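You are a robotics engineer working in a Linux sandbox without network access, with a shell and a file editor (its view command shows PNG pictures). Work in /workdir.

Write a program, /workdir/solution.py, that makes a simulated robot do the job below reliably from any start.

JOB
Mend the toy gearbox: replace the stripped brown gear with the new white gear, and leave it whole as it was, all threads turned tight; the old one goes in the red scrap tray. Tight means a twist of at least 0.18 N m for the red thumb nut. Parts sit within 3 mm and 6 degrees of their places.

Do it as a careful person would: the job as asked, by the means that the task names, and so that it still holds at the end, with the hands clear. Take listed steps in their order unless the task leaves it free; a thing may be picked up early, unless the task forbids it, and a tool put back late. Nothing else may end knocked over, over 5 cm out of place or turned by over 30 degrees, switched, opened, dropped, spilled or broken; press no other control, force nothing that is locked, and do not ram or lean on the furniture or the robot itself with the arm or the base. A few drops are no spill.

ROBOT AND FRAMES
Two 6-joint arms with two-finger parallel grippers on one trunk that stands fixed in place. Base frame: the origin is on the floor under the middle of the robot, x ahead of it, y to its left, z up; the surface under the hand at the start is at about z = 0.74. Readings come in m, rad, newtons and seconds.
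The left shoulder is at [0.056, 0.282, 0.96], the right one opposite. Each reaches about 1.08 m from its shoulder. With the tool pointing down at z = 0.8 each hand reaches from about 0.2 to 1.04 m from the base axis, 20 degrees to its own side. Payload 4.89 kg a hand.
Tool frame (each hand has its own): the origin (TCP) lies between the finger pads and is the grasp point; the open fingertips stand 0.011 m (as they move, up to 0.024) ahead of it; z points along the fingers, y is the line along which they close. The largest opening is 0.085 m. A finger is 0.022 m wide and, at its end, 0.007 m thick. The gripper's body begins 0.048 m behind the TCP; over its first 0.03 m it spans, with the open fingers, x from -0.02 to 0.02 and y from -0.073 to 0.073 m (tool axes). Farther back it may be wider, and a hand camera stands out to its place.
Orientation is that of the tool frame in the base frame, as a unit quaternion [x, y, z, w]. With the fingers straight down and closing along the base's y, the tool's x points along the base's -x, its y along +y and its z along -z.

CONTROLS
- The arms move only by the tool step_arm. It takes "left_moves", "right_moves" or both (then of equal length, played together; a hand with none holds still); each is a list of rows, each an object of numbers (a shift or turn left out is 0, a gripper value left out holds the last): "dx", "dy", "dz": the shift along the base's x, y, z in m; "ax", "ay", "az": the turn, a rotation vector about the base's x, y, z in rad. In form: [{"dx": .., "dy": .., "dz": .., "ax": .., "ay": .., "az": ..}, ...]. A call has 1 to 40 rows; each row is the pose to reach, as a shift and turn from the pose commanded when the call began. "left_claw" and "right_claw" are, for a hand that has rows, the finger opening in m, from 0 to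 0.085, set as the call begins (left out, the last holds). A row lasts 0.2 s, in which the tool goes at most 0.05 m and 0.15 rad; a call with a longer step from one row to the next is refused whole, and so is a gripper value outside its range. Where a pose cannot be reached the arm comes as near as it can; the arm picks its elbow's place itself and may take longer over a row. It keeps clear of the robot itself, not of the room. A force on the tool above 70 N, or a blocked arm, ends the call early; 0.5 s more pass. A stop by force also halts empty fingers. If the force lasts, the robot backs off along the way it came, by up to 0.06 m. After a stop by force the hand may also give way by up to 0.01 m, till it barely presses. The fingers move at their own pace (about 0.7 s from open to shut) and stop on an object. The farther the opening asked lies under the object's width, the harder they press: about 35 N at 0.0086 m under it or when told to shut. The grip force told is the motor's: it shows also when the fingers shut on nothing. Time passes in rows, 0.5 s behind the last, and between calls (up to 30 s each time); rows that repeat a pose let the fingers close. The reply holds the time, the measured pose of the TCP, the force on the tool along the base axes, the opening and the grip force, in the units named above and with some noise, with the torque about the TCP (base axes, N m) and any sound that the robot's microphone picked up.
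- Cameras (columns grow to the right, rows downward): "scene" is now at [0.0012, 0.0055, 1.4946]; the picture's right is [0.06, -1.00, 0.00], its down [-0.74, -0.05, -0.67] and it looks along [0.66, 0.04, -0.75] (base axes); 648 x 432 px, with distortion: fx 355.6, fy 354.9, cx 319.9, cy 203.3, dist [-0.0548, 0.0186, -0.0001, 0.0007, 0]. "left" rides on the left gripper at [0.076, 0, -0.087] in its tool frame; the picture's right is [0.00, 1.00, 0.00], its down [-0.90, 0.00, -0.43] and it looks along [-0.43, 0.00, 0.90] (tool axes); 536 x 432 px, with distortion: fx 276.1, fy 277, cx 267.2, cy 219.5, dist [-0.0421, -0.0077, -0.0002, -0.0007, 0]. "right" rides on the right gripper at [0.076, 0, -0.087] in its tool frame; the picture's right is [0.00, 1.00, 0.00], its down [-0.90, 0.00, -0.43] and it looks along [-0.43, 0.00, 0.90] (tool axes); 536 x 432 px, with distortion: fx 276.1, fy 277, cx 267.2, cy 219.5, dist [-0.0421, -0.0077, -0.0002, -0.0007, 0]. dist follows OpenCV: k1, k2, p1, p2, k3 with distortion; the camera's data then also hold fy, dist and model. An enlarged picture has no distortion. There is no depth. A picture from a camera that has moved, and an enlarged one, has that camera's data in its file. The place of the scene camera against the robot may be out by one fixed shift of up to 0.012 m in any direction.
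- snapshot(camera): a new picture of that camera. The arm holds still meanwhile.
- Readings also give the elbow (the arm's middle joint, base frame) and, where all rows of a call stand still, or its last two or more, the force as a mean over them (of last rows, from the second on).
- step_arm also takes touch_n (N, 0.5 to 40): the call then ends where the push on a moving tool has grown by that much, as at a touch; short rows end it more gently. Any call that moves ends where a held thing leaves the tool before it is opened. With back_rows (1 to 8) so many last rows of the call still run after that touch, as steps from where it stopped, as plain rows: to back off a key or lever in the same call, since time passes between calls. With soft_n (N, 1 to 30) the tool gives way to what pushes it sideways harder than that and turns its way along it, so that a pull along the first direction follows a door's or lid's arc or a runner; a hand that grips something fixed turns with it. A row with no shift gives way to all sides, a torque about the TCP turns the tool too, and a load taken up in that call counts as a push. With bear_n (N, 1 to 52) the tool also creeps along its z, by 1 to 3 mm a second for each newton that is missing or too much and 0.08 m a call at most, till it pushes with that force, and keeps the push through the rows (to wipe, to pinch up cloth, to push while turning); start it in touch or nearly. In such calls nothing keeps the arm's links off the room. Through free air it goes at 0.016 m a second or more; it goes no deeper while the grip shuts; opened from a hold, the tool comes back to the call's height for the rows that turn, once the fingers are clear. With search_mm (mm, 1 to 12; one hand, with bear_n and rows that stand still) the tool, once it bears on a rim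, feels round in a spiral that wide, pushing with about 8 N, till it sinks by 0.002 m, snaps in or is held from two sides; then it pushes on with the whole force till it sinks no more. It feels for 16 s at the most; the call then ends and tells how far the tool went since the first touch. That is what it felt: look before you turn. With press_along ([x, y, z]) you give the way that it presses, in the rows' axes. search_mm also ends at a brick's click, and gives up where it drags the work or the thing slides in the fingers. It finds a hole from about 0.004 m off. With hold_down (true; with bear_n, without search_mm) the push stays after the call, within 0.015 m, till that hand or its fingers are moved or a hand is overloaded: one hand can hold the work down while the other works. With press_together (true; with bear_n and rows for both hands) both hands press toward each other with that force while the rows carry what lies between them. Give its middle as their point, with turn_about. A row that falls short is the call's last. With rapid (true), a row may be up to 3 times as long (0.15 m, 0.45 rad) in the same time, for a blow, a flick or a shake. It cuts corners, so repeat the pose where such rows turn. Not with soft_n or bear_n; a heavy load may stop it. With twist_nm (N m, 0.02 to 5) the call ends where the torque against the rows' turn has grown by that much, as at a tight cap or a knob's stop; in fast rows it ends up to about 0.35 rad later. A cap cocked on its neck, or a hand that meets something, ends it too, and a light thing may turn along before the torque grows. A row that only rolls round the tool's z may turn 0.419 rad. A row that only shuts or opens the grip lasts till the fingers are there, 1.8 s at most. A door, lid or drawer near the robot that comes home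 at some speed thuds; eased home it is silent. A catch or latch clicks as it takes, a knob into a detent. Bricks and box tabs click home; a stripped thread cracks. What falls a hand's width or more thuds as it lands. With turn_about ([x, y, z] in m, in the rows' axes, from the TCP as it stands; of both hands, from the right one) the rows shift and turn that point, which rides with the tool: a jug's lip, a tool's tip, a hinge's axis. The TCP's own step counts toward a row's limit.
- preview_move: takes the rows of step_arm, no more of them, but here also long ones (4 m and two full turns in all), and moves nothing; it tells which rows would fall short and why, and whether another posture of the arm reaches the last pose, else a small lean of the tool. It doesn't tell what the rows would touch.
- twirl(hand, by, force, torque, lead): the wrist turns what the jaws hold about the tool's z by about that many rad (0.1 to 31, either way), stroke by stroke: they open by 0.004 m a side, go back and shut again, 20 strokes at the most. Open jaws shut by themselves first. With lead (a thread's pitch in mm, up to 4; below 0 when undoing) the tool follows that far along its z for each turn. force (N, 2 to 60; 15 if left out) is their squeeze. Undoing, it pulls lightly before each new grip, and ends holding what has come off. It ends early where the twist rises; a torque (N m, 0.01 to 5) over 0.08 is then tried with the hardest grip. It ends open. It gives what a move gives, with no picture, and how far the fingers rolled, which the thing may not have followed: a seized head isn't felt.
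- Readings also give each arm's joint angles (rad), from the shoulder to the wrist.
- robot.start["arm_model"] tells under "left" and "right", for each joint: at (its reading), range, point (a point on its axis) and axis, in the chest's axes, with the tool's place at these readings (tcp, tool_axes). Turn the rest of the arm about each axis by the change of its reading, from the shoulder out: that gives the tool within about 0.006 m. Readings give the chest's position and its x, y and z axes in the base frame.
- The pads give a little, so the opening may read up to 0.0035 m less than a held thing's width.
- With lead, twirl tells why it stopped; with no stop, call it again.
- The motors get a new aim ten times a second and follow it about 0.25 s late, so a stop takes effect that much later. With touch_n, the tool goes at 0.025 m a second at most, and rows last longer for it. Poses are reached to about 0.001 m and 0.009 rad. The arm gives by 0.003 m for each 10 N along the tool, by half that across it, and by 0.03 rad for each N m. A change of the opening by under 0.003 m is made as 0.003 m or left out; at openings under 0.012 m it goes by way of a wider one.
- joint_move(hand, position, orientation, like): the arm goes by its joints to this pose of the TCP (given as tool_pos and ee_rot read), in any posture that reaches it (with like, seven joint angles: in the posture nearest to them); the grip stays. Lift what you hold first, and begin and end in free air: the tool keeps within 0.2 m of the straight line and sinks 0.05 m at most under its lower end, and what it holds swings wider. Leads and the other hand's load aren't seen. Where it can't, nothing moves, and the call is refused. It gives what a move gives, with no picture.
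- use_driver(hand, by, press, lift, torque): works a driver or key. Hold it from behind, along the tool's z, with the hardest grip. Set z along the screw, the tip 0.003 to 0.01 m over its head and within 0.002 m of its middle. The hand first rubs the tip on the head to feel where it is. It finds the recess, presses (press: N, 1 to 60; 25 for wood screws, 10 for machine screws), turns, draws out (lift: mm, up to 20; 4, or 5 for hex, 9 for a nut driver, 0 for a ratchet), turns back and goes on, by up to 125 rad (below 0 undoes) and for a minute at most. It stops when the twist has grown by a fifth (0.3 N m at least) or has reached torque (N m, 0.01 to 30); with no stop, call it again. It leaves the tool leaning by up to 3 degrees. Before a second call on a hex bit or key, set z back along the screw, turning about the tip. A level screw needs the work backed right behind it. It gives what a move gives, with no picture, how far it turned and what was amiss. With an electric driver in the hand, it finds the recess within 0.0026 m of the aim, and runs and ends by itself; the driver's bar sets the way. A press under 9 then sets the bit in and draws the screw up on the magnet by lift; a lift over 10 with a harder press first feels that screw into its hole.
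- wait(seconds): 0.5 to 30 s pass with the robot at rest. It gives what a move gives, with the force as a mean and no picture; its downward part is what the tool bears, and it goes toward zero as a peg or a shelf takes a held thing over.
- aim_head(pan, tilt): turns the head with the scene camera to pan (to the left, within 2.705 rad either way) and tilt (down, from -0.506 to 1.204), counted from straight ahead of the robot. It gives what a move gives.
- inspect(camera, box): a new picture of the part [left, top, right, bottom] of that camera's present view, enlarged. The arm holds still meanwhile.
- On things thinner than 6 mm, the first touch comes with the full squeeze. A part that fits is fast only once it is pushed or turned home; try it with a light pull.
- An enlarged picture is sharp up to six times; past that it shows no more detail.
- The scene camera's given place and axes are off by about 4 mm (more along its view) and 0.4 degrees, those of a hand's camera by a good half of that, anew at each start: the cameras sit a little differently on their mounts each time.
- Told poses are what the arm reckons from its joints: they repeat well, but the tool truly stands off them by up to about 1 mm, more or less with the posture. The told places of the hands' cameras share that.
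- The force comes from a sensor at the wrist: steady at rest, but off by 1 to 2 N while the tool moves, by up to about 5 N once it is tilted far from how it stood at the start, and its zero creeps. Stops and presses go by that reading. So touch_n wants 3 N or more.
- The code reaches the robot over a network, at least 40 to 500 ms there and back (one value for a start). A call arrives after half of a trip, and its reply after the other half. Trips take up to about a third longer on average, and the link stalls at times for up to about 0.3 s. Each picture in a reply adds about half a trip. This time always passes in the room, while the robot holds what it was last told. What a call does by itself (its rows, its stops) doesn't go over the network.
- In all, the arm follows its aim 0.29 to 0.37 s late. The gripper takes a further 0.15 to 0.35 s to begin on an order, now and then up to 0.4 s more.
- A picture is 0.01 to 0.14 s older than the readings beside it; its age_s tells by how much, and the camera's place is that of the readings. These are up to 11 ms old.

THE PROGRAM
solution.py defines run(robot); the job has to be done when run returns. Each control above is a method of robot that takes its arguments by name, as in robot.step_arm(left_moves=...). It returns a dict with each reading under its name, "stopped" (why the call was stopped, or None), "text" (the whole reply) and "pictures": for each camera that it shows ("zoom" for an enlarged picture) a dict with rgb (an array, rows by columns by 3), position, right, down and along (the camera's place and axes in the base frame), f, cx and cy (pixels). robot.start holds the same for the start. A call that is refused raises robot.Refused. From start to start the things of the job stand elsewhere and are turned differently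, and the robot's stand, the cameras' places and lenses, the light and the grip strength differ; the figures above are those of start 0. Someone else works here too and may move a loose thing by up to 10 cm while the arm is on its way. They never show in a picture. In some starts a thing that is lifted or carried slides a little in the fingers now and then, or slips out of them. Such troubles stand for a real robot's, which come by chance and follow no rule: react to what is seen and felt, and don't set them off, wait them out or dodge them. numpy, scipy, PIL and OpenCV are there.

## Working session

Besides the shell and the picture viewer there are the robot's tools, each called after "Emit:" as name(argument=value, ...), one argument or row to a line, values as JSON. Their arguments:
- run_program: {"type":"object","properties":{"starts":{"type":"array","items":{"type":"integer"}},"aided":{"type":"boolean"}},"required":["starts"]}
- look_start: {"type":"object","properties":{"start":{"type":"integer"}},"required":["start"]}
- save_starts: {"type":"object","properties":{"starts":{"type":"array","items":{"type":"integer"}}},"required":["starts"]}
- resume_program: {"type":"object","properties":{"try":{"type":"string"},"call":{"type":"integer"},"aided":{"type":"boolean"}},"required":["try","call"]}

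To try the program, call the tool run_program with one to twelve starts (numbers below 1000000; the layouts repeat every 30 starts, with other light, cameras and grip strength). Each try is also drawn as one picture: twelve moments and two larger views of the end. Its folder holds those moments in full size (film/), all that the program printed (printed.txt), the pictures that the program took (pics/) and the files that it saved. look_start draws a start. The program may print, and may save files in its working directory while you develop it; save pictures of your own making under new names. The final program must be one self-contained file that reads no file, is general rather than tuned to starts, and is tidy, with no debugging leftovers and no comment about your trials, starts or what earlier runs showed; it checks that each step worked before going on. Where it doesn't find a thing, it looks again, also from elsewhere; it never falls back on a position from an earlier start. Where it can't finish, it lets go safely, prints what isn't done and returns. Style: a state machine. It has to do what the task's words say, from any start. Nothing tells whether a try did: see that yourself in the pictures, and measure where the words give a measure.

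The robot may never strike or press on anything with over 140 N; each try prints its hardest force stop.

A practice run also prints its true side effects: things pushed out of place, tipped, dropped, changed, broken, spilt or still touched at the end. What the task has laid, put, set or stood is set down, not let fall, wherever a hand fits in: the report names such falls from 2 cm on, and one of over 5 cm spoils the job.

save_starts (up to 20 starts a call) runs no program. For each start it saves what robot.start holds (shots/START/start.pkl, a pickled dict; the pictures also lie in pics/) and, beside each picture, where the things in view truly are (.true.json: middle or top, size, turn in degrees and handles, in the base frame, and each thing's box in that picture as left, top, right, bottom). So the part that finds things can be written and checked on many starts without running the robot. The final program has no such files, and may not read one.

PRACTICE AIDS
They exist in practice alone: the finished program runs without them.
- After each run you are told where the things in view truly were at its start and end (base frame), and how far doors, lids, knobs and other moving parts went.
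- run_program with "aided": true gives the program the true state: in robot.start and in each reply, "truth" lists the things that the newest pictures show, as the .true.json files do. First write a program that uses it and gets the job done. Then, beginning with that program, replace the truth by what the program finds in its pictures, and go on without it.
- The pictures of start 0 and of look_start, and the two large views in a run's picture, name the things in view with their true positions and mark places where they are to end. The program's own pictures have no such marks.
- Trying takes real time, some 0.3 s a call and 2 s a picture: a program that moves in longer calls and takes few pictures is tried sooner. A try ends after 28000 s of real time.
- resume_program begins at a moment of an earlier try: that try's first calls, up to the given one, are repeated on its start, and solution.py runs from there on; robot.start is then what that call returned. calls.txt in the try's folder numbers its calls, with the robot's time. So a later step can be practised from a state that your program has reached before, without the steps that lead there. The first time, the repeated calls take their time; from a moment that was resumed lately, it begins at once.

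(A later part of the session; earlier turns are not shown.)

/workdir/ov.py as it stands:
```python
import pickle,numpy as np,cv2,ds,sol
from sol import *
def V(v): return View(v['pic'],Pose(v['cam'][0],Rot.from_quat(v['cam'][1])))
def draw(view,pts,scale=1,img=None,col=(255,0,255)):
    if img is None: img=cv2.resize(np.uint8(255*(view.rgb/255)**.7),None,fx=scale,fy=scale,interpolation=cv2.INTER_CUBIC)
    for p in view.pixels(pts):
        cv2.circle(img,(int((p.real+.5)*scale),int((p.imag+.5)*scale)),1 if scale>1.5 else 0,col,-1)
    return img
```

```bash
cd /workdir && cat src/b_vision.py
```

```text
# ---------------------------------------------------------------------------------- seeing

def edge_field(rgb):
    """A complex picture: its size tells how clear an edge is, its angle is twice the normal's."""
    logs = np.log(cv2.GaussianBlur(rgb, (0, 0), 1.0) + 12)
    grey = logs.mean(2, keepdims=True)
    planes = np.dstack([grey, logs - grey])
    slope = cv2.Sobel(planes, cv2.CV_32F, 1, 0) + 1j * cv2.Sobel(planes, cv2.CV_32F, 0, 1)
    power = np.float32((np.abs(slope) ** 2).sum(2))
    grain = 4 * np.median(power) + 1e-3
    return (slope ** 2).sum(2) / (cv2.GaussianBlur(power, (0, 0), 2.0) + grain)


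def sample(image, pixels):
    if np.iscomplexobj(image):
        return sample(np.float32(image.real), pixels) + 1j * sample(np.float32(image.imag), pixels)
    return cv2.remap(image, np.float32(pixels.real), np.float32(pixels.imag), cv2.INTER_LINEAR,
                     borderMode=cv2.BORDER_REPLICATE)


def grey_of(rgb):
    """The colour in which a picture shows pale grey things such as the table."""
    pixels = rgb.reshape(-1, 3)
    grey = pixels.mean(1)
    pale = pixels[(grey >= np.median(grey)) & (np.ptp(pixels, axis=1) <= 0.4 * grey)]
    return np.median(pale if len(pale) else pixels, axis=0) + 1e-3


def painted(rgb, grey, colour):
    """Where a picture shows a colour."""
    hue, play, palest, deepest = colour
    mix = cv2.GaussianBlur(rgb, (0, 0), 0.8) / grey
    tint = mix @ np.exp(2j * PI * np.arange(3) / 3) / (mix.sum(-1) + 0.15)
    off = np.degrees(np.abs(np.angle(tint * np.exp(-1j * np.radians(hue)))))
    return (off <= play) & (np.abs(tint) >= palest) & (np.abs(tint) <= deepest) & (mix.mean(-1) > 0.1)


def camera_pose(picture):
    axes = np.array([picture['right'], picture['down'], picture['along']])
    return Pose(picture['position'], Rot.from_matrix(axes.T))


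class View:
    """A picture and the pose of its camera. Pixels are complex numbers: column + 1j * row."""

    def __init__(self, picture, camera):
        self.picture, self.camera = picture, camera
        self.rgb = np.float32(picture['rgb'])

    @cached_property
    def edges(self):
        return edge_field(self.rgb)

    def pixels(self, points):
        lens = self.picture
        local = (points - self.camera.at) @ self.camera.turn.as_matrix()
        depth = np.maximum(local[..., 2], MM)
        x, y = local[..., 0] / depth, local[..., 1] / depth
        if lens.get('dist') is not None:
            k1, k2, p1, p2, k3 = lens['dist']
            r = np.minimum(x * x + y * y, 2.0)
            gain = 1 + r * (k1 + r * (k2 + r * k3))
            x, y = (x * gain + 2 * p1 * x * y + p2 * (r + 2 * x * x),
                    y * gain + 2 * p2 * x * y + p1 * (r + 2 * y * y))
        return lens['cx'] + lens['f'] * x + 1j * (lens['cy'] + lens.get('fy', lens['f']) * y)

    def pixel_size(self, point):
        return max((point - self.camera.at) @ self.camera.axis, 0.02) / self.picture['f']

    def shows(self, pixels):
        rows, columns = self.rgb.shape[:2]
        return ((pixels.real > 2) & (pixels.real < columns - 3)
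                & (pixels.imag > 2) & (pixels.imag < rows - 3))

    def plan(self, plane, cells, step):
        """The picture laid onto a plane (columns along its x), and where it covers the plane."""
        line = np.arange(-cells, cells + 1) * step
        x, y = plane.turn.apply([[1, 0, 0], [0, 1, 0]])
        pixels = self.pixels(plane.at + line[None, :, None] * x + line[:, None, None] * y)
        blur = max(0.4 * step / self.pixel_size(plane.at), 0.3)
        return sample(cv2.GaussianBlur(self.rgb, (0, 0), blur), pixels), self.shows(pixels)

    def facing(self, point, cells, step):
        """A small picture from the same place, aimed at a point; there a pixel is `step` wide."""
        camera = self.camera.nudged(0, shortest_turn(self.camera.axis, point - self.camera.at))
        image, _ = self.plan(Pose(point, camera.turn), cells, step)
        return View(dict(rgb=image, f=np.linalg.norm(point - camera.at) / step, cx=cells, cy=cells), camera)

    def share(self, plane, cells, step, grey, colour, blur):
        """A plan of how much of a colour lies round each place."""
        image, covered = self.plan(plane, cells, step)
        return cv2.GaussianBlur(np.float32(painted(image, grey, colour) & covered), (0, 0), blur / step)

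    def trace(self, shape, pose):
        """The pixels of a shape's edge points, and the normals there."""
        points = pose.apply(shape[:, :3])
        tangents = pose.turn.apply(np.c_[shape[:, 3:5], np.zeros(len(shape))])
        pixels = self.pixels(points)
        along = self.pixels(points + 0.1 * MM * tangents) - pixels
        return pixels, 1j * along / (np.abs(along) + 1e-12)

    def match(self, shape, pose):
        pixels, normals = self.trace(shape, pose)
        agreement = (sample(self.edges, pixels[None])[0] * normals.conj() ** 2).real
        return np.average(np.clip(agreement, -1, 1) * self.shows(pixels), weights=shape[:, 5])

    def tinted(self, thing, pose, grey):
        """How much of a thing shows its colour."""
        inside = self.pixels(middle(thing, pose) / 4 + pose.apply(thing.shape[:, :3]) * 3 / 4)
        return np.mean(sample(np.float32(painted(self.rgb, grey, thing.colour)), inside[None]) * self.shows(inside))


def exact(shape):
    """Only the edges whose place is known exactly, with weights that add up to one."""
    rows = shape[shape[:, 6] > 0]
    rows[:, 5] /= rows[:, 5].sum()
    return rows


def scan(view, shape, pose, span, step, yaws=(0.0,)):
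    """How well a shape matches when slid by up to `span` in its own plane: a map for each yaw."""
    size = int(np.hypot(shape[:, 0], shape[:, 1]).max() / step) + 2
    cells = int(span / step)
    maps = np.zeros((len(yaws), 2 * cells + 1, 2 * cells + 1))
    for z in np.unique(shape[:, 2]):
        rows = shape[shape[:, 2] == z]
        image, covered = view.plan(pose * Pose(z * UP), cells + size, step)
        field = edge_field(image) * covered
        field /= np.maximum(1, np.abs(field))
        for k, spin in enumerate(np.exp(1j * np.array(yaws))):
            where = np.round(size * (1 + 1j) - spin * (rows[:, 0] + 1j * rows[:, 1]) / step)
            tangents = spin * (rows[:, 3] + 1j * rows[:, 4])
            stencil = np.zeros((2 * size + 1, 2 * size + 1), np.complex64)
            np.add.at(stencil, (np.int32(where.imag), np.int32(where.real)), -rows[:, 5] * tangents.conj() ** 2)
            maps[k] += fftconvolve(field, stencil, 'valid').real
    return maps / shape[:, 5].sum()


def peaks(maps, pose, step, count=1, yaws=(0.0,)):
    """The best places in such maps, as (value, pose)."""
    best, cells, found = maps.max(0), maps.shape[1] // 2, []
    for _ in range(count):
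        row, column = np.unravel_index(best.argmax(), best.shape)
        shift = np.array([column - cells, row - cells, 0]) * step
        found.append((best[row, column], pose * level(shift, yaws[maps[:, row, column].argmax()])))
        cv2.circle(best, (int(column), int(row)), int(0.03 / step), -1, -1)
    return found


def fit(sights, guess, spread, window=0.6 * MM):
    """Draws shapes onto the edges of their views; `spread` tells how far the six freedoms may give."""
    steps = np.linspace(-2.5, 2.5, 21)
    stiffness = (np.array(spread) + 1e-7) ** -2
    change = np.zeros(6)

    def posed(c):
        return guess.nudged(c[:3], c[3:])

    for width in np.geomspace(window, 0.15 * MM, 10):
        matrix, vector = np.diag(stiffness), -change * stiffness
        for view, shape in sights:
            rows = exact(shape)
            pixels, normals = view.trace(rows, posed(change))
            reach = max(width / view.pixel_size(guess.at), 1.2)
            field = sample(view.edges, pixels[:, None] + normals[:, None] * steps * reach)
            pull = np.maximum((field * normals.conj()[:, None] ** 2).real, 0) ** 3 * np.exp(-steps ** 2 / 2)
            total = pull.sum(1) + 1e-9
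            trust = 60 * view.shows(pixels) * rows[:, 5] * total / (total + 1) / (0.3 * reach) ** 2
            moved = np.array([view.pixels(posed(change + d).apply(rows[:, :3])) for d in 1e-5 * np.eye(6)])
            slopes = ((moved - pixels) * normals.conj()).real / 1e-5
            matrix += slopes * trust @ slopes.T
            vector += slopes * trust @ (pull @ steps / total * reach)
        change += np.linalg.solve(matrix, vector)
    return np.mean([view.match(shape, posed(change)) for view, shape in sights]), posed(change)


def best_of(matches):
    return max(matches, key=lambda match: match[0])


def pin_down(view, shape, guesses, span, spread, yaws=(0.0,)):
    """The best match of a shape near any of the guesses, as (match, pose)."""
    step = max(1.5 * view.pixel_size(guesses[0].at), 0.2 * MM)
    _, pose = best_of([peaks(scan(view, shape, guess, span, step, yaws), guess, step, 1, yaws)[0]
                       for guess in guesses])
    return fit([(view, shape)], pose, spread, window=1.5 * step)


def openness(thing, pose, view):
    """Discounts a wheel seen edge on: it would match any straight edge."""
    return 1.0 if thing.stretch else min(1.0, 0.3 + abs(unit(view.camera.at - pose.at) @ pose.axis))


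def attitudes(thing, yaw):
    """The ways in which a part may lie."""
    if thing.stretch:
        return [Rot.from_euler('xyz', [roll, pitch, yaw + turn]) for roll in np.arange(-3, 5) * PI / 8
                for pitch in np.linspace(-0.3, 0.3, 7) for turn in np.linspace(-0.15, 0.15, 13)]
    k = np.arange(700 if thing.more else 350) + 0.5
    return Rot.from_euler('yz', np.c_[np.arccos(1 - k / 350), k * PI * (3 - 5 ** 0.5)])


def rough_poses(views, thing, clue, grey, count=8):
    """The poses near a clue that suit several views best, out of all attitudes and a grid of places."""
    step, span = (1.6 if thing.stretch else 1.2) * MM, 0.024
    cells = int((thing.radius + thing.stretch + 1.5 * span) / step)
    size = fft.next_fast_len(2 * cells + 1)
    line = np.arange(-span, span, step)
    shifts = np.stack(np.meshgrid(line, line, line), -1).reshape(-1, 3)
    sights, found, distinct = [], [], []
    for view in (view.facing(clue.at, cells, step) for view in views):
        coloured = cv2.dilate(np.float32(painted(view.rgb, grey, thing.colour) | (thing is BRIDGE)), np.ones((3, 3)))
        field = np.complex64(view.edges / np.maximum(1, np.abs(view.edges)) * (0.25 + 0.75 * coloured))
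        slid = np.round(view.pixels(clue.at + shifts) - cells * (1 + 1j))
        sights.append((view, fft.fft2(field, (size, size)), np.int32(slid.imag % size * size + slid.real % size)))
    for turn in attitudes(thing, clue.yaw):
        pose, total = Pose(clue.at - turn.apply(thing.height / 2 * UP), turn), 0
        for view, spectrum, slid in sights:
            rows = exact(thing.showing(pose, view.camera.at))
            pixels, normals = view.trace(rows, pose)
            stencil = np.zeros((size, size), np.complex64)
            np.add.at(stencil, (np.int32(pixels.imag + 0.5), np.int32(pixels.real + 0.5)), rows[:, 5] * normals ** 2)
            total += openness(thing, pose, view) * fft.ifft2(spectrum * fft.fft2(stencil).conj()).real.ravel()[slid]
        found.append((total.max(), pose.nudged(shifts[total.argmax()])))
    for _, pose in sorted(found, key=lambda match: -match[0]):
        if len(distinct) < count and all(np.linalg.norm(pose.axis - other.axis) > 0.35
                                         or np.linalg.norm(pose.at - other.at) > 0.012 for other in distinct):
            distinct.append(pose)
    return distinct


def any_pose(views, thing, clue, grey):
    """The best match of a part near a clue, however it lies, as (match, pose)."""
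    matches = []
    for pose in rough_poses(views, thing, clue, grey):
        for window in (1.6 * MM, 0.8 * MM):
            sights = [(view, thing.showing(pose, view.camera.at)) for view in views]
            match, pose = fit(sights, pose, (3 * MM, 3 * MM, 3 * MM, 0.2, 0.2, 0.2), window)
        credit = np.mean([openness(thing, pose, view) * (1 + view.tinted(thing, pose, grey)) / 2 for view in views])
        matches.append((match * credit, pose if thing.more or pose.tilt < PI / 2 else pose * thing.overturned))
    return best_of(matches)
```

```bash
cd /workdir && cat src/c_arm.py
```

```text
# ---------------------------------------------------------------------------------- the arm

FINGER = 0.0238      # from the tool's origin to the tips of nearly shut fingers
WIDE_OPEN = 0.085
ELBOW_ROOM = 0.016   # how much wider than a part the fingers open
SWING = 0.14         # the most that a row turns
LEAN = 0.6           # how far the hand may lean near the table,
STOOP = 1.13         # and how far with its camera uppermost


def hand_at(at, yaw=0.0):
    """The tool pointing down; with yaw 0 its camera is on the robot's side."""
    return level(at, yaw) * Pose((0, 0, 0), DOWN)


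def lean_and_yaw(tool):
    lean = shortest_turn(-UP, tool.axis)
    return lean, (Rot.from_rotvec(-lean) * tool.turn * DOWN.inv()).as_rotvec()[2]


def reach_of(opening):
    """From the tool's origin to the fingertips, which swing back as they open."""
    return FINGER - 0.0128 * (max(opening - 0.012, 0) / 0.073) ** 2


@dataclass
class Grasp:
    tool: Pose
    width: float       # of the part between the fingers
    opening: float     # of the fingers before they shut
    drawback: float

    def intrusion(self, points):
        """How deep points reach into the way of the fingers, their links, the body and the camera."""
        x, y, z = self.tool.inverse().apply(points).T
        y, tips, inner, outer = np.abs(y), reach_of(self.width), self.width / 2, self.opening / 2
        columns = [((np.abs(x) < 0.0125) & (y > inner) & (y < outer + 0.0085), tips + MM),
                   ((np.abs(x) < 0.016) & (y > inner) & (y < outer + 0.022), tips - 0.02),
                   ((np.abs(x) < 0.03) & (y < 0.075), -0.03), ((x > 0) & (x < 0.11) & (y < 0.04), -0.055)]
        return max(np.max(front - z[inside], initial=0) for inside, front in columns)

    def lowest(self):
        """The height of the lowest corner of a fingertip."""
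        x, y = np.abs(self.tool.turn.as_matrix()[2, :2])
        return self.tool.apply(reach_of(self.width) * UP)[2] - 0.011 * x - (self.opening / 2 + 0.007) * y


def grasps(part, pose):
    """Ways to take a part: by its top from about its axis, or across its rim from any side."""
    radius, foot, top = np.array(part.drums[0]) * MM
    for across, rim in ([((0, s, 0), 2 * radius) for s in (1, -1)] + [((0, 0, s), top - foot) for s in (1, -1)]
                        if part.stretch else
                        [((-np.sin(spin), np.cos(spin), 0), 2 * radius) for spin in np.arange(24) * PI / 12]):
        across = pose.turn.apply(across)
        if abs(across[2]) > np.sin(LEAN):
            continue
        steepest = unit(across * across[2] - UP)
        ways = [Rot.from_rotvec(lean * across).apply(steepest) for lean in np.linspace(-LEAN, LEAN, 9)]
        for way in ways + [-pose.axis] * bool(pose.tilt < LEAN and rim == 2 * radius):
            turn = Rot.from_matrix(np.c_[np.cross(across, way), across, way])
            slant = np.linalg.norm(shortest_turn(-pose.axis, way))
            holds = [((foot + top) / 2, depth * MM, rim, 0.8 - 0.06 * depth) for depth in (7, 4.5, 2)]
            if slant < LEAN + 0.01:
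                holds += [(part.tips + rise * MM + 0.011 * np.sin(slant), 0, part.width, 0.1 * rise) for rise in (0, 3)]
            for (z, depth, width, flaw), shift in product(holds, np.linspace(-1, 1, 7) * 0.075 if part.stretch else [0]):
                tool = Pose(pose.apply([shift, 0, z]) + (depth - reach_of(width)) * way, turn)
                for room, squeeze in ((ELBOW_ROOM, 0), (0.007, 0.2)):
                    yield Grasp(tool, width, width + room, slant + flaw + squeeze + 15 * abs(shift))


class Arm:
    def __init__(self, robot, side):
        self.robot, self.side, self.reading = robot, side, robot.start
        self.sign = 1 if side == 'left' else -1
        self.lens = robot.start['pictures'][side]
        self.mount = self.pose.inverse() * camera_pose(self.lens)
        self.base = np.array([0.06, 0.42 * self.sign, 0.96])

    def read(self, name):
        return self.reading[f'{self.side}_{name}']

    @property
    def pose(self):
        return Pose(self.read('tool_pos'), Rot.from_quat(self.read('ee_rot')))

    @property
    def opening(self):
        return self.read('grip_width')

    def outward(self, point):
        return unit((point - self.base) * [1, 1, 0])

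    def bearing(self, point):
        way = self.outward(point)
        return np.arctan2(way[1], way[0])

    def slack(self, tool):
        """How much farther the arm could stretch at this pose."""
        wrist = tool.at - 0.242 * tool.axis - self.base
        heading = np.arctan2(wrist[1], wrist[0]) + self.sign * np.arcsin(min(1, 0.134 / np.hypot(*wrist[:2])))
        ahead = np.array([np.cos(heading), np.sin(heading), 0])
        wrist = wrist - 0.1 * unit(np.cross(tool.axis, np.cross(UP, ahead)))
        return 0.8173 - np.hypot(wrist @ ahead, wrist[2])

    def within_reach(self, tool):
        while self.slack(tool) < 2 * MM:
            tool = tool.nudged(-2 * MM * self.outward(tool.at))
        return tool

    def leaned_to_reach(self, tool, pivot, headroom):
        """The pose, leaned outward about a point as far as is needed to reach it from above."""
        hinge = np.cross(self.outward(pivot), UP)
        for angle in np.linspace(0, LEAN, 31):
            leaned = tool.swung(pivot, angle * hinge)
            if self.slack(leaned.nudged(headroom * UP)) > 3 * MM:
                return leaned
        raise Setback('the place is out of reach')

    def play(self, poses, claw=None, **options):
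        """Takes the tool through poses, a row each; tells why it stopped, if it did."""
        start = self.pose
        for first in range(0, len(poses), 40):
            rows = [dict(zip(('dx', 'dy', 'dz', 'ax', 'ay', 'az'),
                             map(float, np.r_[pose.at - start.at, (pose.turn * start.turn.inv()).as_rotvec()])))
                    for pose in poses[first:first + 40]]
            if claw is not None:
                options[f'{self.side}_claw'] = float(claw)
            self.reading = self.robot.step_arm(**{f'{self.side}_moves': rows}, **options)
            if self.reading['stopped']:
                return self.reading['stopped']
            start = poses[first + len(rows) - 1]
        return None

    def coordinates(self, tool):
        """Place, lean and yaw; the yaw counts from the middle of the wrist's range."""
        lean, yaw = lean_and_yaw(tool)
        return np.r_[tool.at, lean[:2], nearest(yaw, self.bearing(tool.at) - 0.16 * self.sign)]

    def move(self, *waypoints, claw=None, pace=0.04):
        """Eases from pose to pose. No last step is so short that the arm would leave it out."""
        poses, here = [], self.coordinates(self.pose)
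        for waypoint in waypoints:
            way = self.coordinates(waypoint) - here
            length, angle = np.linalg.norm(way[:3]), np.linalg.norm(way[3:5]) + abs(way[5])
            least = 1 / max(length / (2 * MM), angle / 0.015, 1e-9)
            if least > 1:
                continue
            count = int(np.ceil(PI / 2 * max(length / pace, angle / SWING)))
            shares = (1 - np.cos(PI * np.arange(1, count) / count)) / 2
            for q in here + np.outer(np.r_[shares[shares < 1 - least], 1], way):
                poses.append(hand_at(q[:3], q[5]).nudged(0, np.r_[q[3:5], 0]))
            here = here + way
        if poses or claw is not None:
            stop = self.play(poses or [self.pose], claw)
            if stop or np.linalg.norm(self.pose.at - waypoints[-1].at) > 5 * MM:
                raise Setback(stop or 'the hand did not get there')

    def sink(self, tool, force, way=-UP):
        """Goes along a straight way to a pose; tells whether a touch ended that."""
        length = (tool.at - self.pose.at) @ way
        rests = np.linspace(length, 0, max(int(length / (2.6 * MM)), 1) + 1)[1:]
        return bool(self.play([tool.nudged(-rest * way) for rest in rests], touch_n=force))

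    def grip(self, opening):
        self.play([self.pose], opening)

    def load(self):
        """The downward force on the tool at rest, from a zero that creeps."""
        self.reading = self.robot.wait(seconds=1.5)
        return -self.read('contact_force')[2]

    def twirl(self, **options):
        self.reading = self.robot.twirl(hand=self.side, **options)
        return self.reading['stopped'] or ''

    def snapshot(self):
        return View(self.robot.snapshot(camera=self.side)['pictures'][self.side], self.pose * self.mount)

    def zoom(self, points, margin):
        """An enlarged picture that shows the points and all within `margin` of them."""
        wide = View(self.lens, self.pose * self.mount)
        around = np.vstack([np.eye(3)[:2], -np.eye(3)[:2]]) * margin
        pixels = wide.pixels(np.reshape(points, (-1, 1, 3)) + around)
        low = np.array([pixels.real.min(), pixels.imag.min()])
        high = np.array([pixels.real.max(), pixels.imag.max()])
        frame = np.array(wide.rgb.shape[1::-1])
        size = frame * np.clip(((high - low) / frame).max(), 1 / 6, 1)
        corner = np.clip((low + high - size) / 2, 0, frame - size)
        box = [int(edge) for edge in np.r_[corner, corner + size]]
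        return View(self.robot.inspect(camera=self.side, box=box)['pictures']['zoom'], wide.camera)
```

```bash
cd /workdir && cat src/d_job.py
```

```text
# ---------------------------------------------------------------------------------- the job

TABLE_GUESS = 0.74
TRAVEL = 0.122       # heights of the tool over the table: clear of the gearbox with a part in hand,
OVERVIEW = 0.26      # and for a wide view
ELBOW_ROOM = 0.016   # how much wider than a part the fingers open
TIGHT = 0.26         # N m, with a margin over the 0.18 that counts as tight
THREAD_TURNS = 7     # one more than it takes
CASE_WEIGHT = 2.3    # N
ROUNDS = 8           # tries for each step
MAP_CELLS, MAP_STEP = 160, 2 * MM
LYING = (2 * MM, 2 * MM, 1.5 * MM, 0.02, 0.02, 0.02)

# Where the camera looks at the nut from to find its own place on the hand: yaw, x, y, height.
MOUNT_VIEWS = [(0, -0.02, 0, 0.12), (0, 0, 0, 0.025), (PI / 2, 0, 0, 0.025), (PI / 2, -0.03, 0.05, 0.05),
               (PI / 2, 0, 0, 0.09), (-PI / 2, 0, 0, 0.09), (-PI / 2, -0.03, -0.05, 0.05), (-PI / 2, 0, 0, 0.025)]
# Where it looks over the table from, counted from the gearbox.
VANTAGES = [(-0.08, 0), (0, 0.1), (0, -0.12), (-0.14, 0.16), (-0.14, -0.18), (-0.2, 0)]


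class Mender:
    """The state machine: each state is a method that returns the next one."""

    def __init__(self, robot):
        self.robot = robot
        self.arm = None
        self.table = TABLE_GUESS
        self.grey = None       # the table's colour to the hand camera
        self.bare = None       # a map of how far the bare table reaches round each place
        self.places = {}       # where each thing was last seen or left
        self.held = None       # the pose of the part in hand, in the tool's frame
        self.steps = list(STEPS)
        self.rounds = 0
        self.trouble = ''

    def run(self):
        state = self.locate
        while state:
            try:
                state = state()
            except (Setback, self.robot.Refused) as trouble:
                self.trouble = str(trouble)
                self.rounds += 1
                state = self.recover if self.rounds < ROUNDS else self.give_up
            except GiveUp as trouble:
                self.trouble = str(trouble)
                state = self.give_up

    @property
    def part(self):
        return self.steps[0][0]

    @property
    def goal(self):
        return self.steps[0][1]

    @property
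    def gearbox(self):
        return self.places[GEARBOX]

    @property
    def work_yaw(self):
        """The hand's yaw with which the fingers close across the gearbox."""
        return nearest(self.gearbox.yaw, 0.5 * self.arm.sign, PI)

    def seat(self, part):
        return level(self.gearbox.apply(part.seat), self.work_yaw)

    # ------------------------------------------------------------------ getting one's bearings

    def locate(self):
        """Finds the gearbox with the head camera, picks an arm and takes the other out of the way."""
        picture = self.robot.start['pictures']['scene']
        for pan in (None, 0.0, 0.5, -0.5):
            if pan is not None:
                for side in ('left', 'right'):
                    self.park(Arm(self.robot, side))
                self.robot.aim_head(pan=pan, tilt=0.8)
                picture = self.robot.snapshot(camera='scene')['pictures']['scene']
            clue, place = self.spot_gearbox(View(picture, camera_pose(picture)), level([0.7, 0, self.table]), 0.6)
            if clue > 0.05:
                break
        else:
            raise GiveUp('the gearbox is not to be seen')
        arms = [Arm(self.robot, 'right'), Arm(self.robot, 'left')]
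        spare = [arm.slack(hand_at(place.at + TRAVEL * UP)) for arm in arms]
        self.arm, idle = arms if min(spare[1], 0.03) <= spare[0] else arms[::-1]
        self.park(idle)
        self.places[GEARBOX] = place
        return self.survey

    @staticmethod
    def park(arm):
        arm.move(arm.pose, claw=WIDE_OPEN)
        arm.move(hand_at([0.35, 0.62 * arm.sign, 1.08]))

    @staticmethod
    def spot_gearbox(view, middle, span):
        """Where a red nut stands over a blue gear over a yellow plate."""
        step, grey, clues = 4 * MM, grey_of(view.rgb), 1.0
        for colour, z, blur in ((YELLOW, 0.006, 0.04), (BLUE, 0.033, 0.015), (RED, 0.065, 0.008)):
            clues = clues * view.share(middle.nudged(z * UP), int(span / step), step, grey, colour, blur)
        return peaks(clues[None], middle, step)[0]

    def survey(self):
        """Finds the gearbox's place and heading with the hand camera, and maps the bare table."""
        for vantage in VANTAGES:
            view = self.overlook(vantage)
            _, place = self.spot_gearbox(view, level(self.gearbox.at), 0.15)
            match, plate = pin_down(view, PLATE, [place], 0.015, (5 * MM, 5 * MM, 0, 0, 0, 0.05),
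                                    np.arange(0, PI, 0.02))
            if match > GEARBOX.sure:
                break
        else:
            raise GiveUp('the gearbox is not to be seen from near by')
        self.grey = grey_of(view.rgb)
        green = view.share(plate.nudged(0.02 * UP), 45, MAP_STEP, self.grey, GREEN, MAP_STEP)[33:58]
        self.places[GEARBOX] = plate * level((0, 0, 0), 0 if green[:, 45:].sum() > green[:, :45].sum() else PI)
        self.map_table(view)
        return self.calibrate

    def map_table(self, view):
        self.map_middle = self.gearbox.at
        image, covered = view.plan(level(self.map_middle), MAP_CELLS, MAP_STEP)
        slope = ndimage.gaussian_gradient_magnitude(np.log(image.mean(2) + 12), 1.0)
        plain = covered & painted(image, self.grey, GREY) & (slope < 0.035)
        patches, _ = ndimage.label(ndimage.binary_erosion(plain, iterations=2))
        close = gap(GEARBOX, self.gearbox, self.map_points()) < 0.05
        table = patches == np.bincount(patches[close & (patches > 0)], minlength=2).argmax()
        self.bare = (ndimage.distance_transform_edt(table) + 2) * MAP_STEP

    def map_points(self):
        line = np.arange(-MAP_CELLS, MAP_CELLS + 1) * MAP_STEP
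        return self.map_middle + np.dstack(np.broadcast_arrays(line[None], line[:, None], 0.0))

    def calibrate(self):
        """Finds the camera's true place on the hand from views of the nut, and feels the nut's height."""
        arm, top, sightings = self.arm, self.seat(NUT).apply(NUT.height * UP), []
        for yaw, *offset in MOUNT_VIEWS:
            arm.move(arm.within_reach(hand_at(top + offset, yaw)))
            view = arm.zoom(top, 0.026)
            match, nut = pin_down(view, NUT.shape, [level(top - (NUT.height + z) * UP) for z in (-0.005, 0, 0.005)],
                                  0.016, (3 * MM, 3 * MM, 5 * MM, 0, 0, 0))
            if match > NUT.sure:
                sightings.append((view, arm.pose, view.pixels(nut.apply(NUT.height * UP))))
        if len(sightings) < len(MOUNT_VIEWS) - 2:
            raise Setback('the nut is not to be seen well')
        _, top = self.solve_mount(sightings, top)
        arm.move(hand_at(top + (FINGER + 0.014) * UP, self.work_yaw), claw=0.0)
        if not arm.sink(hand_at(top + (FINGER - 0.012) * UP, self.work_yaw), 4):
            raise Setback('the nut is not to be felt')
        arm.move(arm.pose.nudged(0.004 * UP))
        arm.sink(arm.pose.nudged(-0.008 * UP), 3)
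        arm.mount, top = self.solve_mount(sightings, np.r_[top[:2], arm.pose.at[2] - FINGER])
        arm.move(arm.pose.nudged(0.012 * UP))
        self.table = top[2] - NUT.seat[2] - NUT.height
        self.places[GEARBOX] = level([top[0], top[1], self.table], self.gearbox.yaw)
        for part in (NUT, BRIDGE, BLUE_GEAR, OLD_GEAR):
            self.places[part] = self.seat(part)
        self.rounds = 0
        return self.prepare

    def solve_mount(self, sightings, top):
        """The mount with which all views agree on a point at the given height, and that point."""
        def unpack(x):
            return self.arm.mount.nudged(x[:3], x[3:6]), top + np.r_[x[6:], 0]

        def misses(x):
            mount, point = unpack(x)
            errors = []
            for view, tool, pixel in sightings:
                view.camera = tool * mount
                errors.append((view.pixels(point) - pixel) * view.pixel_size(point) / (0.12 * MM))
            return np.r_[np.real(errors), np.imag(errors), x[:3] / (6 * MM), x[3:6] / 0.005]

        solution = least_squares(misses, np.zeros(8), x_scale=MM, loss='soft_l1', f_scale=2)
        if np.median(np.abs(solution.fun)) > 4:
            raise Setback('the views of the nut do not agree')
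        return unpack(solution.x)

    # ------------------------------------------------------------------ going about and looking

    def travel(self, tool, claw=None):
        """Goes up, across above everything on the table, and down to a pose or as near as it can."""
        def raised(pose):
            return self.arm.within_reach(pose.nudged(max(self.table + TRAVEL - pose.at[2], 0) * UP))

        here = self.arm.pose
        if np.linalg.norm((here.at - tool.at)[:2]) > 6 * MM or (here.turn * tool.turn.inv()).magnitude() > 0.1:
            self.arm.move(raised(here), raised(tool), self.arm.within_reach(tool), claw=claw,
                          pace=0.02 if self.held else 0.04)
        else:
            self.arm.move(self.arm.within_reach(tool), claw=claw)

    def overlook(self, vantage):
        self.travel(hand_at([*(self.gearbox.at[:2] + vantage), self.table + OVERVIEW]), claw=WIDE_OPEN)
        return self.arm.snapshot()

    def yaw_for(self, thing, pose):
        """A yaw that leaves room for the fingers at a thing, and keeps the hand slim behind the gearbox."""
        if thing is not TRAY and thing.stretch:
            return nearest(pose.yaw, self.work_yaw / 2, PI)
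        if gap(GEARBOX, self.gearbox, pose.at) < -0.03:
            return self.work_yaw
        if self.arm.slack(hand_at(pose.at + 0.09 * UP)) < 0.005:
            return self.arm.bearing(pose.at)
        liked = 0.0 if pose.at[0] > self.gearbox.at[0] + 0.04 else self.work_yaw

        def cost(yaw):
            reach = thing.width / 2 + np.array([0.012, 0.03])
            fingers = level(pose.at, yaw).apply(np.outer(np.r_[reach, -reach], [0, 1, 0]))
            return abs(yaw - liked) + 200 * np.maximum(0.012 - self.room(fingers, thing), 0).sum()

        return liked if thing is TRAY else min(np.r_[liked, np.linspace(-PI / 2, PI / 2, 13)], key=cost)

    def room(self, points, but):
        """How far points lie from all known things but one."""
        return np.min([gap(thing, pose, points) for thing, pose in self.places.items() if thing is not but], axis=0)

    def supports(self, thing, place):
        """The ways in which a thing near a place could stand upright."""
        poses = [level([place.at[0], place.at[1], self.table], place.yaw)]
        if thing is not TRAY:
            if TRAY in self.places and gap(TRAY, self.places[TRAY], place.at) < 0.01:
                poses.append(poses[0].nudged(TRAY_FLOOR * UP))
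            if np.linalg.norm((place.at - self.seat(thing).at)[:2]) < 0.03:
                poses.append(self.seat(thing))
        return poses

    def recognise(self, thing, place, span):
        """A thing's pose from an enlarged picture, if it stands upright within `span` of a place."""
        poses = self.supports(thing, place)
        points = np.vstack([spine(thing, pose.nudged(thing.height / 2 * UP)) for pose in poses])
        view = self.arm.zoom(points, thing.radius + span)
        yaws = np.arange(-0.2, 0.21, 0.02) if thing.stretch else (0.0,)
        match, pose = pin_down(view, thing.shape, poses, span, LYING[:5] + (LYING[5] * bool(thing.stretch),), yaws)
        support = min(poses, key=lambda p: abs(p.at[2] - pose.at[2]))
        if match < thing.sure or pose.tilt > 0.07 or abs(pose.at[2] - support.at[2]) > 3 * MM:
            return None
        if self.tinted(view, thing, pose) < 0.3:
            return None
        return fit([view], thing.shape, level(pose.at + (view.camera.at - pose.at) * (support.at[2] - pose.at[2])
                                              / (view.camera.at[2] - pose.at[2]), pose.yaw),
                   (MM, MM, 0, 0, 0, 0.01 * bool(thing.stretch)))[1]

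    def tinted(self, view, thing, pose):
        """How much of a thing's face shows its colour."""
        if thing is BRIDGE and gap(GEARBOX, self.gearbox, pose.at) < 0:
            return 1.0
        inside = view.pixels(pose.apply(thing.shape[:, :3] * [0.75, 0.75, 1]))
        return sample(np.float32(painted(view.rgb, self.grey, thing.colour)), inside[None]).mean()

    def examine(self, thing):
        """Looks down on the place where a thing should be, and notes it if it is there."""
        place = self.places[thing]
        claw = None if self.held else WIDE_OPEN if thing is TRAY else thing.width + ELBOW_ROOM
        self.travel(hand_at([place.at[0], place.at[1], self.table + TRAVEL], self.yaw_for(thing, place)), claw)
        pose = self.recognise(thing, place, 0.015)
        if pose:
            self.places[thing] = pose
        return pose

    def clues(self, view, thing):
        """The likeliest places of a thing in a wide picture."""
        step, span, middle = (2 if thing.stretch else 1.2) * MM, 0.36, level(self.gearbox.at)
        yaws = np.arange(0, PI, 0.05) if thing.stretch else (0.0,)
        edges = scan(view, thing.shape[thing.shape[:, 6] > 0], middle, span, step, yaws)
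        colour = view.share(middle.nudged(0.6 * thing.height * UP), int(span / step), step,
                            self.grey, thing.colour, thing.radius / 2)
        return [pose for _, pose in peaks((np.maximum(edges, 0) + 0.15) * (colour + 0.2), middle, step, 3, yaws)]

    def find(self, thing):
        """Looks for a thing where it should be, and then all over the table."""
        if thing in self.places and self.examine(thing):
            return self.places[thing]
        for vantage in VANTAGES:
            for clue in self.clues(self.overlook(vantage), thing):
                pose = self.recognise(thing, clue, 0.012)
                if pose:
                    self.places[thing] = pose
                    if self.examine(thing):
                        return self.places[thing]
                    raise Setback(f'the {thing.name} is no longer where it was')
        raise GiveUp(f'the {thing.name} is not to be found')

    def sight_posts(self):
        """Notes where the stud and the pin stand now: the case has some play on its plate."""
        self.travel(hand_at(self.seat(self.part).at * [1, 1, 0] + (self.table + 0.105) * UP, self.work_yaw), 0.06)
        view = self.arm.zoom(self.gearbox.apply([[0, 0, STUD_TOP], [PIN_X, 0, PIN_TOP]]), 0.008)
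        match, pose = pin_down(view, POSTS, [self.gearbox], 2.5 * MM, (MM, MM, 0, 0, 0, 0.004))
        if match > 0.3:
            self.places[GEARBOX] = pose

    def look_in_hand(self):
        """Notes how the part sits in the fingers."""
        part, guess = self.part, self.arm.pose * self.held
        if self.arm.opening < 0.004:
            raise Setback(f'the {part.name} slipped out of the fingers')
        view = self.arm.zoom(spine(part, guess.nudged(part.height / 2 * guess.axis)), part.radius + 0.008)
        guesses = [guess * Pose(z * MM * UP) for z in (0, 1.5, 3, -1.5, -3, -4.5, -6)]
        turn = 0.02 * bool(part.stretch)
        match, pose = pin_down(view, part.shape, guesses, 0.008, (2 * MM, 2 * MM, 2 * MM, 0.03, 0.03, turn))
        if np.linalg.norm(shortest_turn(guess.axis, pose.axis)) < 0.03:
            straight = pose.swung(pose.apply(part.height * UP), shortest_turn(pose.axis, guess.axis))
            match, pose = fit([view], part.shape, straight, (MM, MM, MM, 0, 0, turn), 0.3 * MM)
        if match < 0.6 * part.sure:
            raise Setback(f'the {part.name} sits badly in the fingers')
        self.held = self.arm.pose.inverse() * pose

    # ------------------------------------------------------------------ one step of the job

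    def prepare(self):
        """Makes sure of the place where the part is to go."""
        if self.goal == SCRAP:
            self.find(TRAY)
        elif self.goal == MOUNT:
            self.sight_posts()
        return self.seek

    def seek(self):
        pose = self.find(self.part)
        if self.arrived(pose):
            return self.tighten if self.steps[0] == (NUT, MOUNT) else self.next_step
        return self.unscrew if self.part is NUT and self.seated(NUT, pose) else self.pick_up

    def seated(self, part, pose):
        seat = self.seat(part)
        askew = abs(nearest(pose.yaw, seat.yaw, PI) - seat.yaw) if part.stretch else 0.0
        return np.linalg.norm(pose.at - seat.at) < 3 * MM and max(pose.tilt, askew) < 0.06

    def arrived(self, pose):
        part = self.part
        if self.goal == MOUNT:
            return self.seated(part, pose)
        if self.goal == SCRAP:
            middle = self.places[TRAY].inverse().apply(pose.apply(part.height / 2 * UP))
            return bool(np.all(np.abs(middle) < [0.036, 0.03, 0.026]))
        return min(gap(thing, self.places[thing], spine(part, pose)).min()
                   for thing in (GEARBOX, TRAY) if thing in self.places) > part.radius

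    def at_nut(self):
        """The pose from which the fingers reach the nut all along its thread."""
        return hand_at(self.seat(NUT).at + (0.005 + FINGER) * UP, lean_and_yaw(self.arm.pose)[1])

    def unscrew(self):
        """Turns the nut all along its thread, and tells by the weight whether it is free."""
        arm = self.arm
        self.places[GEARBOX] = level([*self.places[NUT].at[:2], self.table], self.gearbox.yaw)
        for turns in (THREAD_TURNS, 2, 2, 2):
            for _ in range(turns):
                arm.move(self.at_nut(), claw=NUT.width + 0.013)
                arm.twirl(by=-2 * PI, force=20)
            arm.move(self.at_nut(), claw=NUT.width + 0.013)
            arm.grip(0.0)
            if abs(arm.opening - NUT.width) > 0.004:
                raise Setback('the fingers missed the nut')
            before = arm.load()
            arm.move(arm.pose.nudged(0.0035 * UP))
            if arm.load() - before < CASE_WEIGHT / 2:
                break
            arm.move(self.at_nut())
        else:
            raise Setback('the nut does not come off')
        self.held = Pose((0, 0, FINGER), DOWN)
        arm.move(arm.pose.nudged(0.012 * UP), pace=0.004)
        self.look_in_hand()
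        return self.put_aside

    def pick_up(self):
        arm, part, pose = self.arm, self.part, self.places[self.part]
        yaw = self.yaw_for(part, pose)
        pose = level(pose.at, yaw)
        tool = hand_at(pose.at + (part.tips + FINGER) * UP, yaw)
        in_gearbox = self.seated(part, pose)
        if not in_gearbox:
            tool = arm.leaned_to_reach(tool, pose.at + part.tips * UP)
            tool = tool.nudged(0.011 * np.sin(PI - tool.tilt) * UP)
        self.travel(tool.nudged((part.height - part.tips + 0.012) * UP), claw=part.width + ELBOW_ROOM)
        if arm.sink(tool, 5) and arm.pose.at[2] > tool.at[2] + 2 * MM:
            raise Setback(f'the fingers met something at the {part.name}')
        arm.grip(0.0)
        if abs(arm.opening - part.width) > 0.004:
            raise Setback(f'the fingers missed the {part.name}')
        self.held = arm.pose.inverse() * pose
        rise = part.post - part.seat[2] + 0.004 if in_gearbox else 0.012
        arm.move(arm.pose.nudged(rise * UP), pace=0.005)
        self.look_in_hand()
        if self.goal == ASIDE or not self.held_straight():
            return self.put_aside
        return self.scrap if self.goal == SCRAP else self.mount

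    def held_straight(self):
        return self.held.tilt > PI - 0.08

    def carrying(self, target):
        """The tool's pose that holds the part at a target."""
        return target * self.held.inverse()

    def free_spot(self):
        """The handiest place with bare table all round the part and the hand."""
        part, points = self.part, self.map_points()
        room = np.minimum(self.bare, self.room(points, part))
        heading = np.array([np.sin(self.work_yaw), np.cos(self.work_yaw)])
        least = np.min([ndimage.shift(room, s * heading / MAP_STEP, order=0)
                        for s in np.linspace(-part.stretch, part.stretch, 13 if part.stretch else 1)], axis=0)
        offset = (points - self.gearbox.at)[..., :2]
        cost = (np.linalg.norm(offset + [0.05, 0], axis=-1) + 10 * np.maximum(part.radius + 0.028 - least, 0)
                + 3 * np.maximum(offset[..., 0], 0)
                + 3 * np.maximum(np.linalg.norm((points - self.arm.base)[..., :2], axis=-1) - 0.86, 0))
        best = np.unravel_index(cost.argmin(), cost.shape)
        if least[best] < part.radius + 0.01:
            raise GiveUp(f'there is no room for the {part.name}')
        return level([points[best][0], points[best][1], self.table], self.work_yaw)

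    def set_down(self, target):
        """Lowers the part till it stands, lets go and rises."""
        arm, part = self.arm, self.part
        tool = arm.leaned_to_reach(self.carrying(target), target.at)
        lying = tool * self.held
        tool = tool.nudged(part.radius * np.sin(lying.tilt) * UP)
        self.travel(tool.nudged(0.035 * UP))
        touched = arm.sink(tool.nudged(-0.01 * UP), 3.5)
        if arm.opening < 0.004:
            raise Setback(f'the {part.name} slipped out of the fingers')
        if not touched or arm.pose.at[2] > tool.at[2] + 0.012:
            self.bare[np.linalg.norm((self.map_points() - target.at)[..., :2], axis=-1) < 0.03] = 0
            raise Setback(f'the {part.name} found no footing')
        self.let_go()

    def let_go(self):
        self.places[self.part] = self.arm.pose * self.held
        self.held = None
        self.arm.grip(min(self.arm.opening + ELBOW_ROOM, WIDE_OPEN))
        self.arm.move(self.arm.within_reach(self.arm.pose.nudged(0.025 * UP)), pace=0.01)

    def put_aside(self):
        self.set_down(self.free_spot())
        return self.check

    def scrap(self):
        tray = self.examine(TRAY)
        if not tray:
            raise Setback('the scrap tray is no longer where it was')
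        self.set_down(level(tray.at + TRAY_FLOOR * UP, self.yaw_for(TRAY, tray)))
        return self.check

    def mount(self):
        """Threads the part onto its post and takes it down to its seat."""
        arm, part, seat = self.arm, self.part, self.seat(self.part)
        top = self.table + part.post
        home = self.table + THREAD_START if part is NUT else seat.at[2]

        def holding_at(z):
            return self.carrying(level([seat.at[0], seat.at[1], z], seat.yaw))

        def foot():
            return (arm.pose * self.held).at[2]

        for _ in range(3):
            self.travel(holding_at(top + 0.011))
            self.look_in_hand()
            arm.move(holding_at(top + 0.004), pace=0.005)
            arm.sink(holding_at(home - 0.004), 5)
            for force in (6, 7, 8, 10):
                if foot() > home + 1.2 * MM and arm.opening > 0.004:
                    arm.sink(arm.pose.nudged((home - 0.004 - foot()) * UP), force)
            if foot() < home + 1.5 * MM:
                break
            arm.move(arm.pose.nudged((top + 0.005 - foot()) * UP), pace=0.005)
        else:
            raise Setback(f'the {part.name} does not go onto its post')
        if arm.opening < 0.004:
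            raise Setback(f'the {part.name} slipped out of the fingers')
        if part is NUT:
            arm.sink(arm.pose.nudged(-0.006 * UP), 8)
            self.held = None
            return self.tighten
        self.let_go()
        return self.check

    def tighten(self):
        arm = self.arm
        self.places[NUT] = self.seat(NUT)
        if arm.opening > NUT.width + 0.004:
            arm.move(self.at_nut())
        for _ in range(10):
            stop = arm.twirl(by=2 * PI, force=15, lead=1.0, torque=TIGHT)
            arm.move(self.at_nut(), claw=NUT.width + 0.013)
            if stop:
                break
        if 'torque asked' not in stop:
            raise Setback('the nut does not get tight')
        return self.check

    def check(self):
        pose = self.examine(self.part)
        if not (pose and self.arrived(pose)):
            raise Setback(f'the {self.part.name} is not {self.goal}')
        return self.next_step

    def next_step(self):
        print(f'The {self.part.name} is {self.goal}.')
        self.steps.pop(0)
        self.rounds = 0
        return self.prepare if self.steps else self.finish

    def recover(self):
        """Empties the hand and lifts it clear; the step then begins anew."""
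        print(f'Trying again: {self.trouble}.')
        if NUT not in self.places:
            return self.calibrate if self.bare is not None else self.survey if self.arm else self.locate
        if self.held and self.arm.opening > 0.004:
            self.set_down(self.free_spot())
        else:
            if self.held:
                self.places[self.part] = level((self.arm.pose * self.held).at, (self.arm.pose * self.held).yaw)
            self.held = None
            if self.arm.opening > 0.004:
                self.arm.grip(min(self.arm.opening + 0.008, WIDE_OPEN))
            self.arm.move(self.arm.within_reach(self.arm.pose.nudged(0.02 * UP)), pace=0.01)
        return self.prepare

    def finish(self):
        self.overlook(VANTAGES[0])
        print('The gearbox is mended.')

    def give_up(self):
        print(f'Stopping: {self.trouble}.')
        print('Not done: ' + '; '.join(f'{part.name} {goal}' for part, goal in self.steps) + '.')


def run(robot):
    Mender(robot).run()
```

```bash
cd /workdir && cat src/z_debug.py mk.sh lv.sh od.py; ls runs | tail -20; ls
```

```text
# ======== debug harness
import pickle, time, traceback
np.set_printoptions(precision=2, suppress=True, linewidth=200)
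_LOG=open('log.txt','w'); _T={}; _VIEWS=[]; _M=[None]; _NOW=[0]
def log(*a): print('%6.1f'%_NOW[0],*a,file=_LOG,flush=True)
def _learn(r):
    for t in r.get('truth') or []: _T[t['name']]=t
    if 'time' in r: _NOW[0]=r['time']
class _Robot:
    def __init__(s,r): s.r=r;s.start=r.start;s.Refused=r.Refused;_learn(r.start)
    def __getattr__(s,k):
        f=getattr(s.r,k)
        def g(**kw):
            r=f(**kw);_learn(r);m=_M[0];side=m.arm.side if m.arm else 'right'
            if k in('step_arm','twirl'):
                o={a:b for a,b in kw.items() if not a.endswith('_moves')};n=len(kw.get(side+'_moves',[]))
                log('     ',k,n,o,np.array(r[side+'_tool_pos'])*1e3,'F',r[side+'_contact_force'],'w %.1f'%(r[side+'_grip_width']*1e3),(r['stopped'] or '')[:60],r.get('fingers rolled',''),*[l for l in r['text'].split('\n') if 'sound' in l or 'reach' in l])
            return r
        return g
def _truth(name):
    t=_T.get(name if name!='gearbox' else 'gearbox case')
    return t
def _err(thing,pose):
    t=_truth(thing.name)
    if pose is None or t is None: return 'truth %s'%(t and (t['centre'],t['tilt'],t['yaw']),)
    c=pose.apply(UP*(thing.height/2 if thing is not GEARBOX else .036))
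    return 'err %s tilt %.1f/%s yaw %.1f/%s at %s'%((c-t['centre'])*1e3,np.degrees(pose.tilt),t['tilt'],np.degrees(pose.yaw),t['yaw'],t['centre'])
def _wrap(cls,name,after):
    f=getattr(cls,name)
    def g(*a,**k):
        r=f(*a,**k);after(r,*a);return r
    g.__name__=name;setattr(cls,name,g)
def _keep(v,arm,*a):
    _VIEWS.append(dict(pic=v.picture,cam=(v.camera.at,v.camera.turn.as_quat()),tool=(arm.pose.at,arm.pose.turn.as_quat()),truth=dict(_T),t=_NOW[0],by=[f.name for f in traceback.extract_stack()[-7:-2] if f.name!='g'],part=_M[0].part.name if _M[0].steps else None))
_wrap(Arm,'zoom',_keep);_wrap(Arm,'snapshot',_keep)
_pd=pin_down
def pin_down(*a,**k):
    r=_pd(*a,**k);log('   pin_down v%d match %.2f'%(len(_VIEWS)-1,r[0]),r[1].at*1e3,'tilt %.1f'%np.degrees(r[1].tilt));return r
_wrap(Mender,'recognise',lambda r,m,th,*a:log('  RECOG' if r else '  NORECOG',th.name,_err(th,r)))
_wrap(Mender,'tinted',lambda r,m,*a:log('   tint %.2f'%r))
_wrap(Mender,'look_in_hand',lambda r,m:log('  HAND',m.part.name,m.held.at*1e3,_err(m.part,m.arm.pose*m.held)))
_wrap(Mender,'sight_posts',lambda r,m:log('  POSTS',_err(GEARBOX,m.gearbox)))
_wrap(Mender,'survey',lambda r,m:log('  SURVEY',_err(GEARBOX,m.gearbox)))
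_wrap(Mender,'calibrate',lambda r,m:log('  CAL table %.2f'%(m.table*1e3),m.arm.mount.at*1e3,_err(GEARBOX,m.gearbox)))
_wrap(Mender,'free_spot',lambda r,m:log('  SPOT',m.part.name,(r.at-m.gearbox.at)*1e3))
def _trace(name):
    f=getattr(Mender,name)
    def g(m):
        log('STATE',name,m.steps[0][0].name if m.steps else '',m.trouble if name in('recover','give_up') else '');return f(m)
    setattr(Mender,name,g)
for _n in 'locate survey calibrate prepare seek unscrew pick_up put_aside scrap mount tighten check recover finish give_up review'.split():
    if hasattr(Mender,_n): _trace(_n)
def run(robot):
    global print
    import builtins
    def print(*a,**k):
        if k.get('file'): builtins.print(*a,**k)
        else:
            builtins.print('PRINT',*a,file=_LOG,flush=True)
            if not str(a[0]).startswith('The ') or 'mended' in a[0]: builtins.print(*a)
    m=_M[0]=Mender(_Robot(robot))
    try:
        _script(m) if '_script' in globals() else m.run()
    except Exception:
        print(traceback.format_exc())
    log('END',*['%s %s t%s y%s|'%(n,_T[n]['centre'],_T[n]['tilt'],_T[n]['yaw']) for n in ['gearbox case']+[t.name for t in (NUT,BRIDGE,BLUE_GEAR,NEW_GEAR,OLD_GEAR,TRAY)] if n in _T],'cpu %.0f'%time.process_time())
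    pickle.dump(dict(views=_VIEWS,grey=m.grey,bare=m.bare,table=m.table),open('views.pkl','wb'))
#!/bin/bash
# mk.sh [debug [script]]
cd /workdir; cat src/a_head.py src/b_vision.py src/c_arm.py src/d_job.py > sol.py
if [ -n "$1" ]; then cat sol.py src/z_debug.py $2 > solution.py; else cp sol.py solution.py; fi
python3 -m py_compile solution.py && wc -l sol.py
#!/bin/bash
grep -v step_arm runs/$1/log.txt | grep -v ' tint' | cut -c1-${2:-170} | awk '/pin_down/{m=m" "$5; next} {print $0 (m?" m="m:""); m=""}'
import pickle,glob
from ov import *
def samples(pat='runs/020_*/samples.pkl'):
    out=[]
    for f in sorted(glob.glob(pat)):
        d=pickle.load(open(f.replace('samples','views'),'rb'))
        for s in pickle.load(open(f,'rb')):
            s['run']=f.split('/')[1];s['V']=[d['views'][i] for i in s['views']];s['W']=d['views'][s['wide']];s['grey']=d['grey'];s['table']=d['table'];s['bare']=d['bare'];out.append(s)
    return out
018_start19
018_start23
018_start24
018_start25
018_start4
018_start5
018_start6
019_start4
020_start10
020_start13
020_start15
020_start16
020_start17
020_start18
020_start2
020_start20
020_start3
020_start7
020_start8
020_start9
__pycache__
aided.py
base.py
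cal.pkl
cl.py
ds.py
gp.pkl
gp.py
lv.sh
mk.sh
mont.py
moved.py
my
od.py
ov.py
pics
runs
sheet.png
shots
sol.py
solution.py
src
src_v1
start0
t1.py
t10.py
t11.py
t12.py
t13.py
t1b.py
t2.py
t3.py
t4.py
t5.py
t6.py
t7.py
t8.py
t9.py
tab.py
vs.py
x1.py
x2.py
x3.py
x4.py
x5.py
x6.py
x7.py
x8.py
x9.py
xlib.py
```

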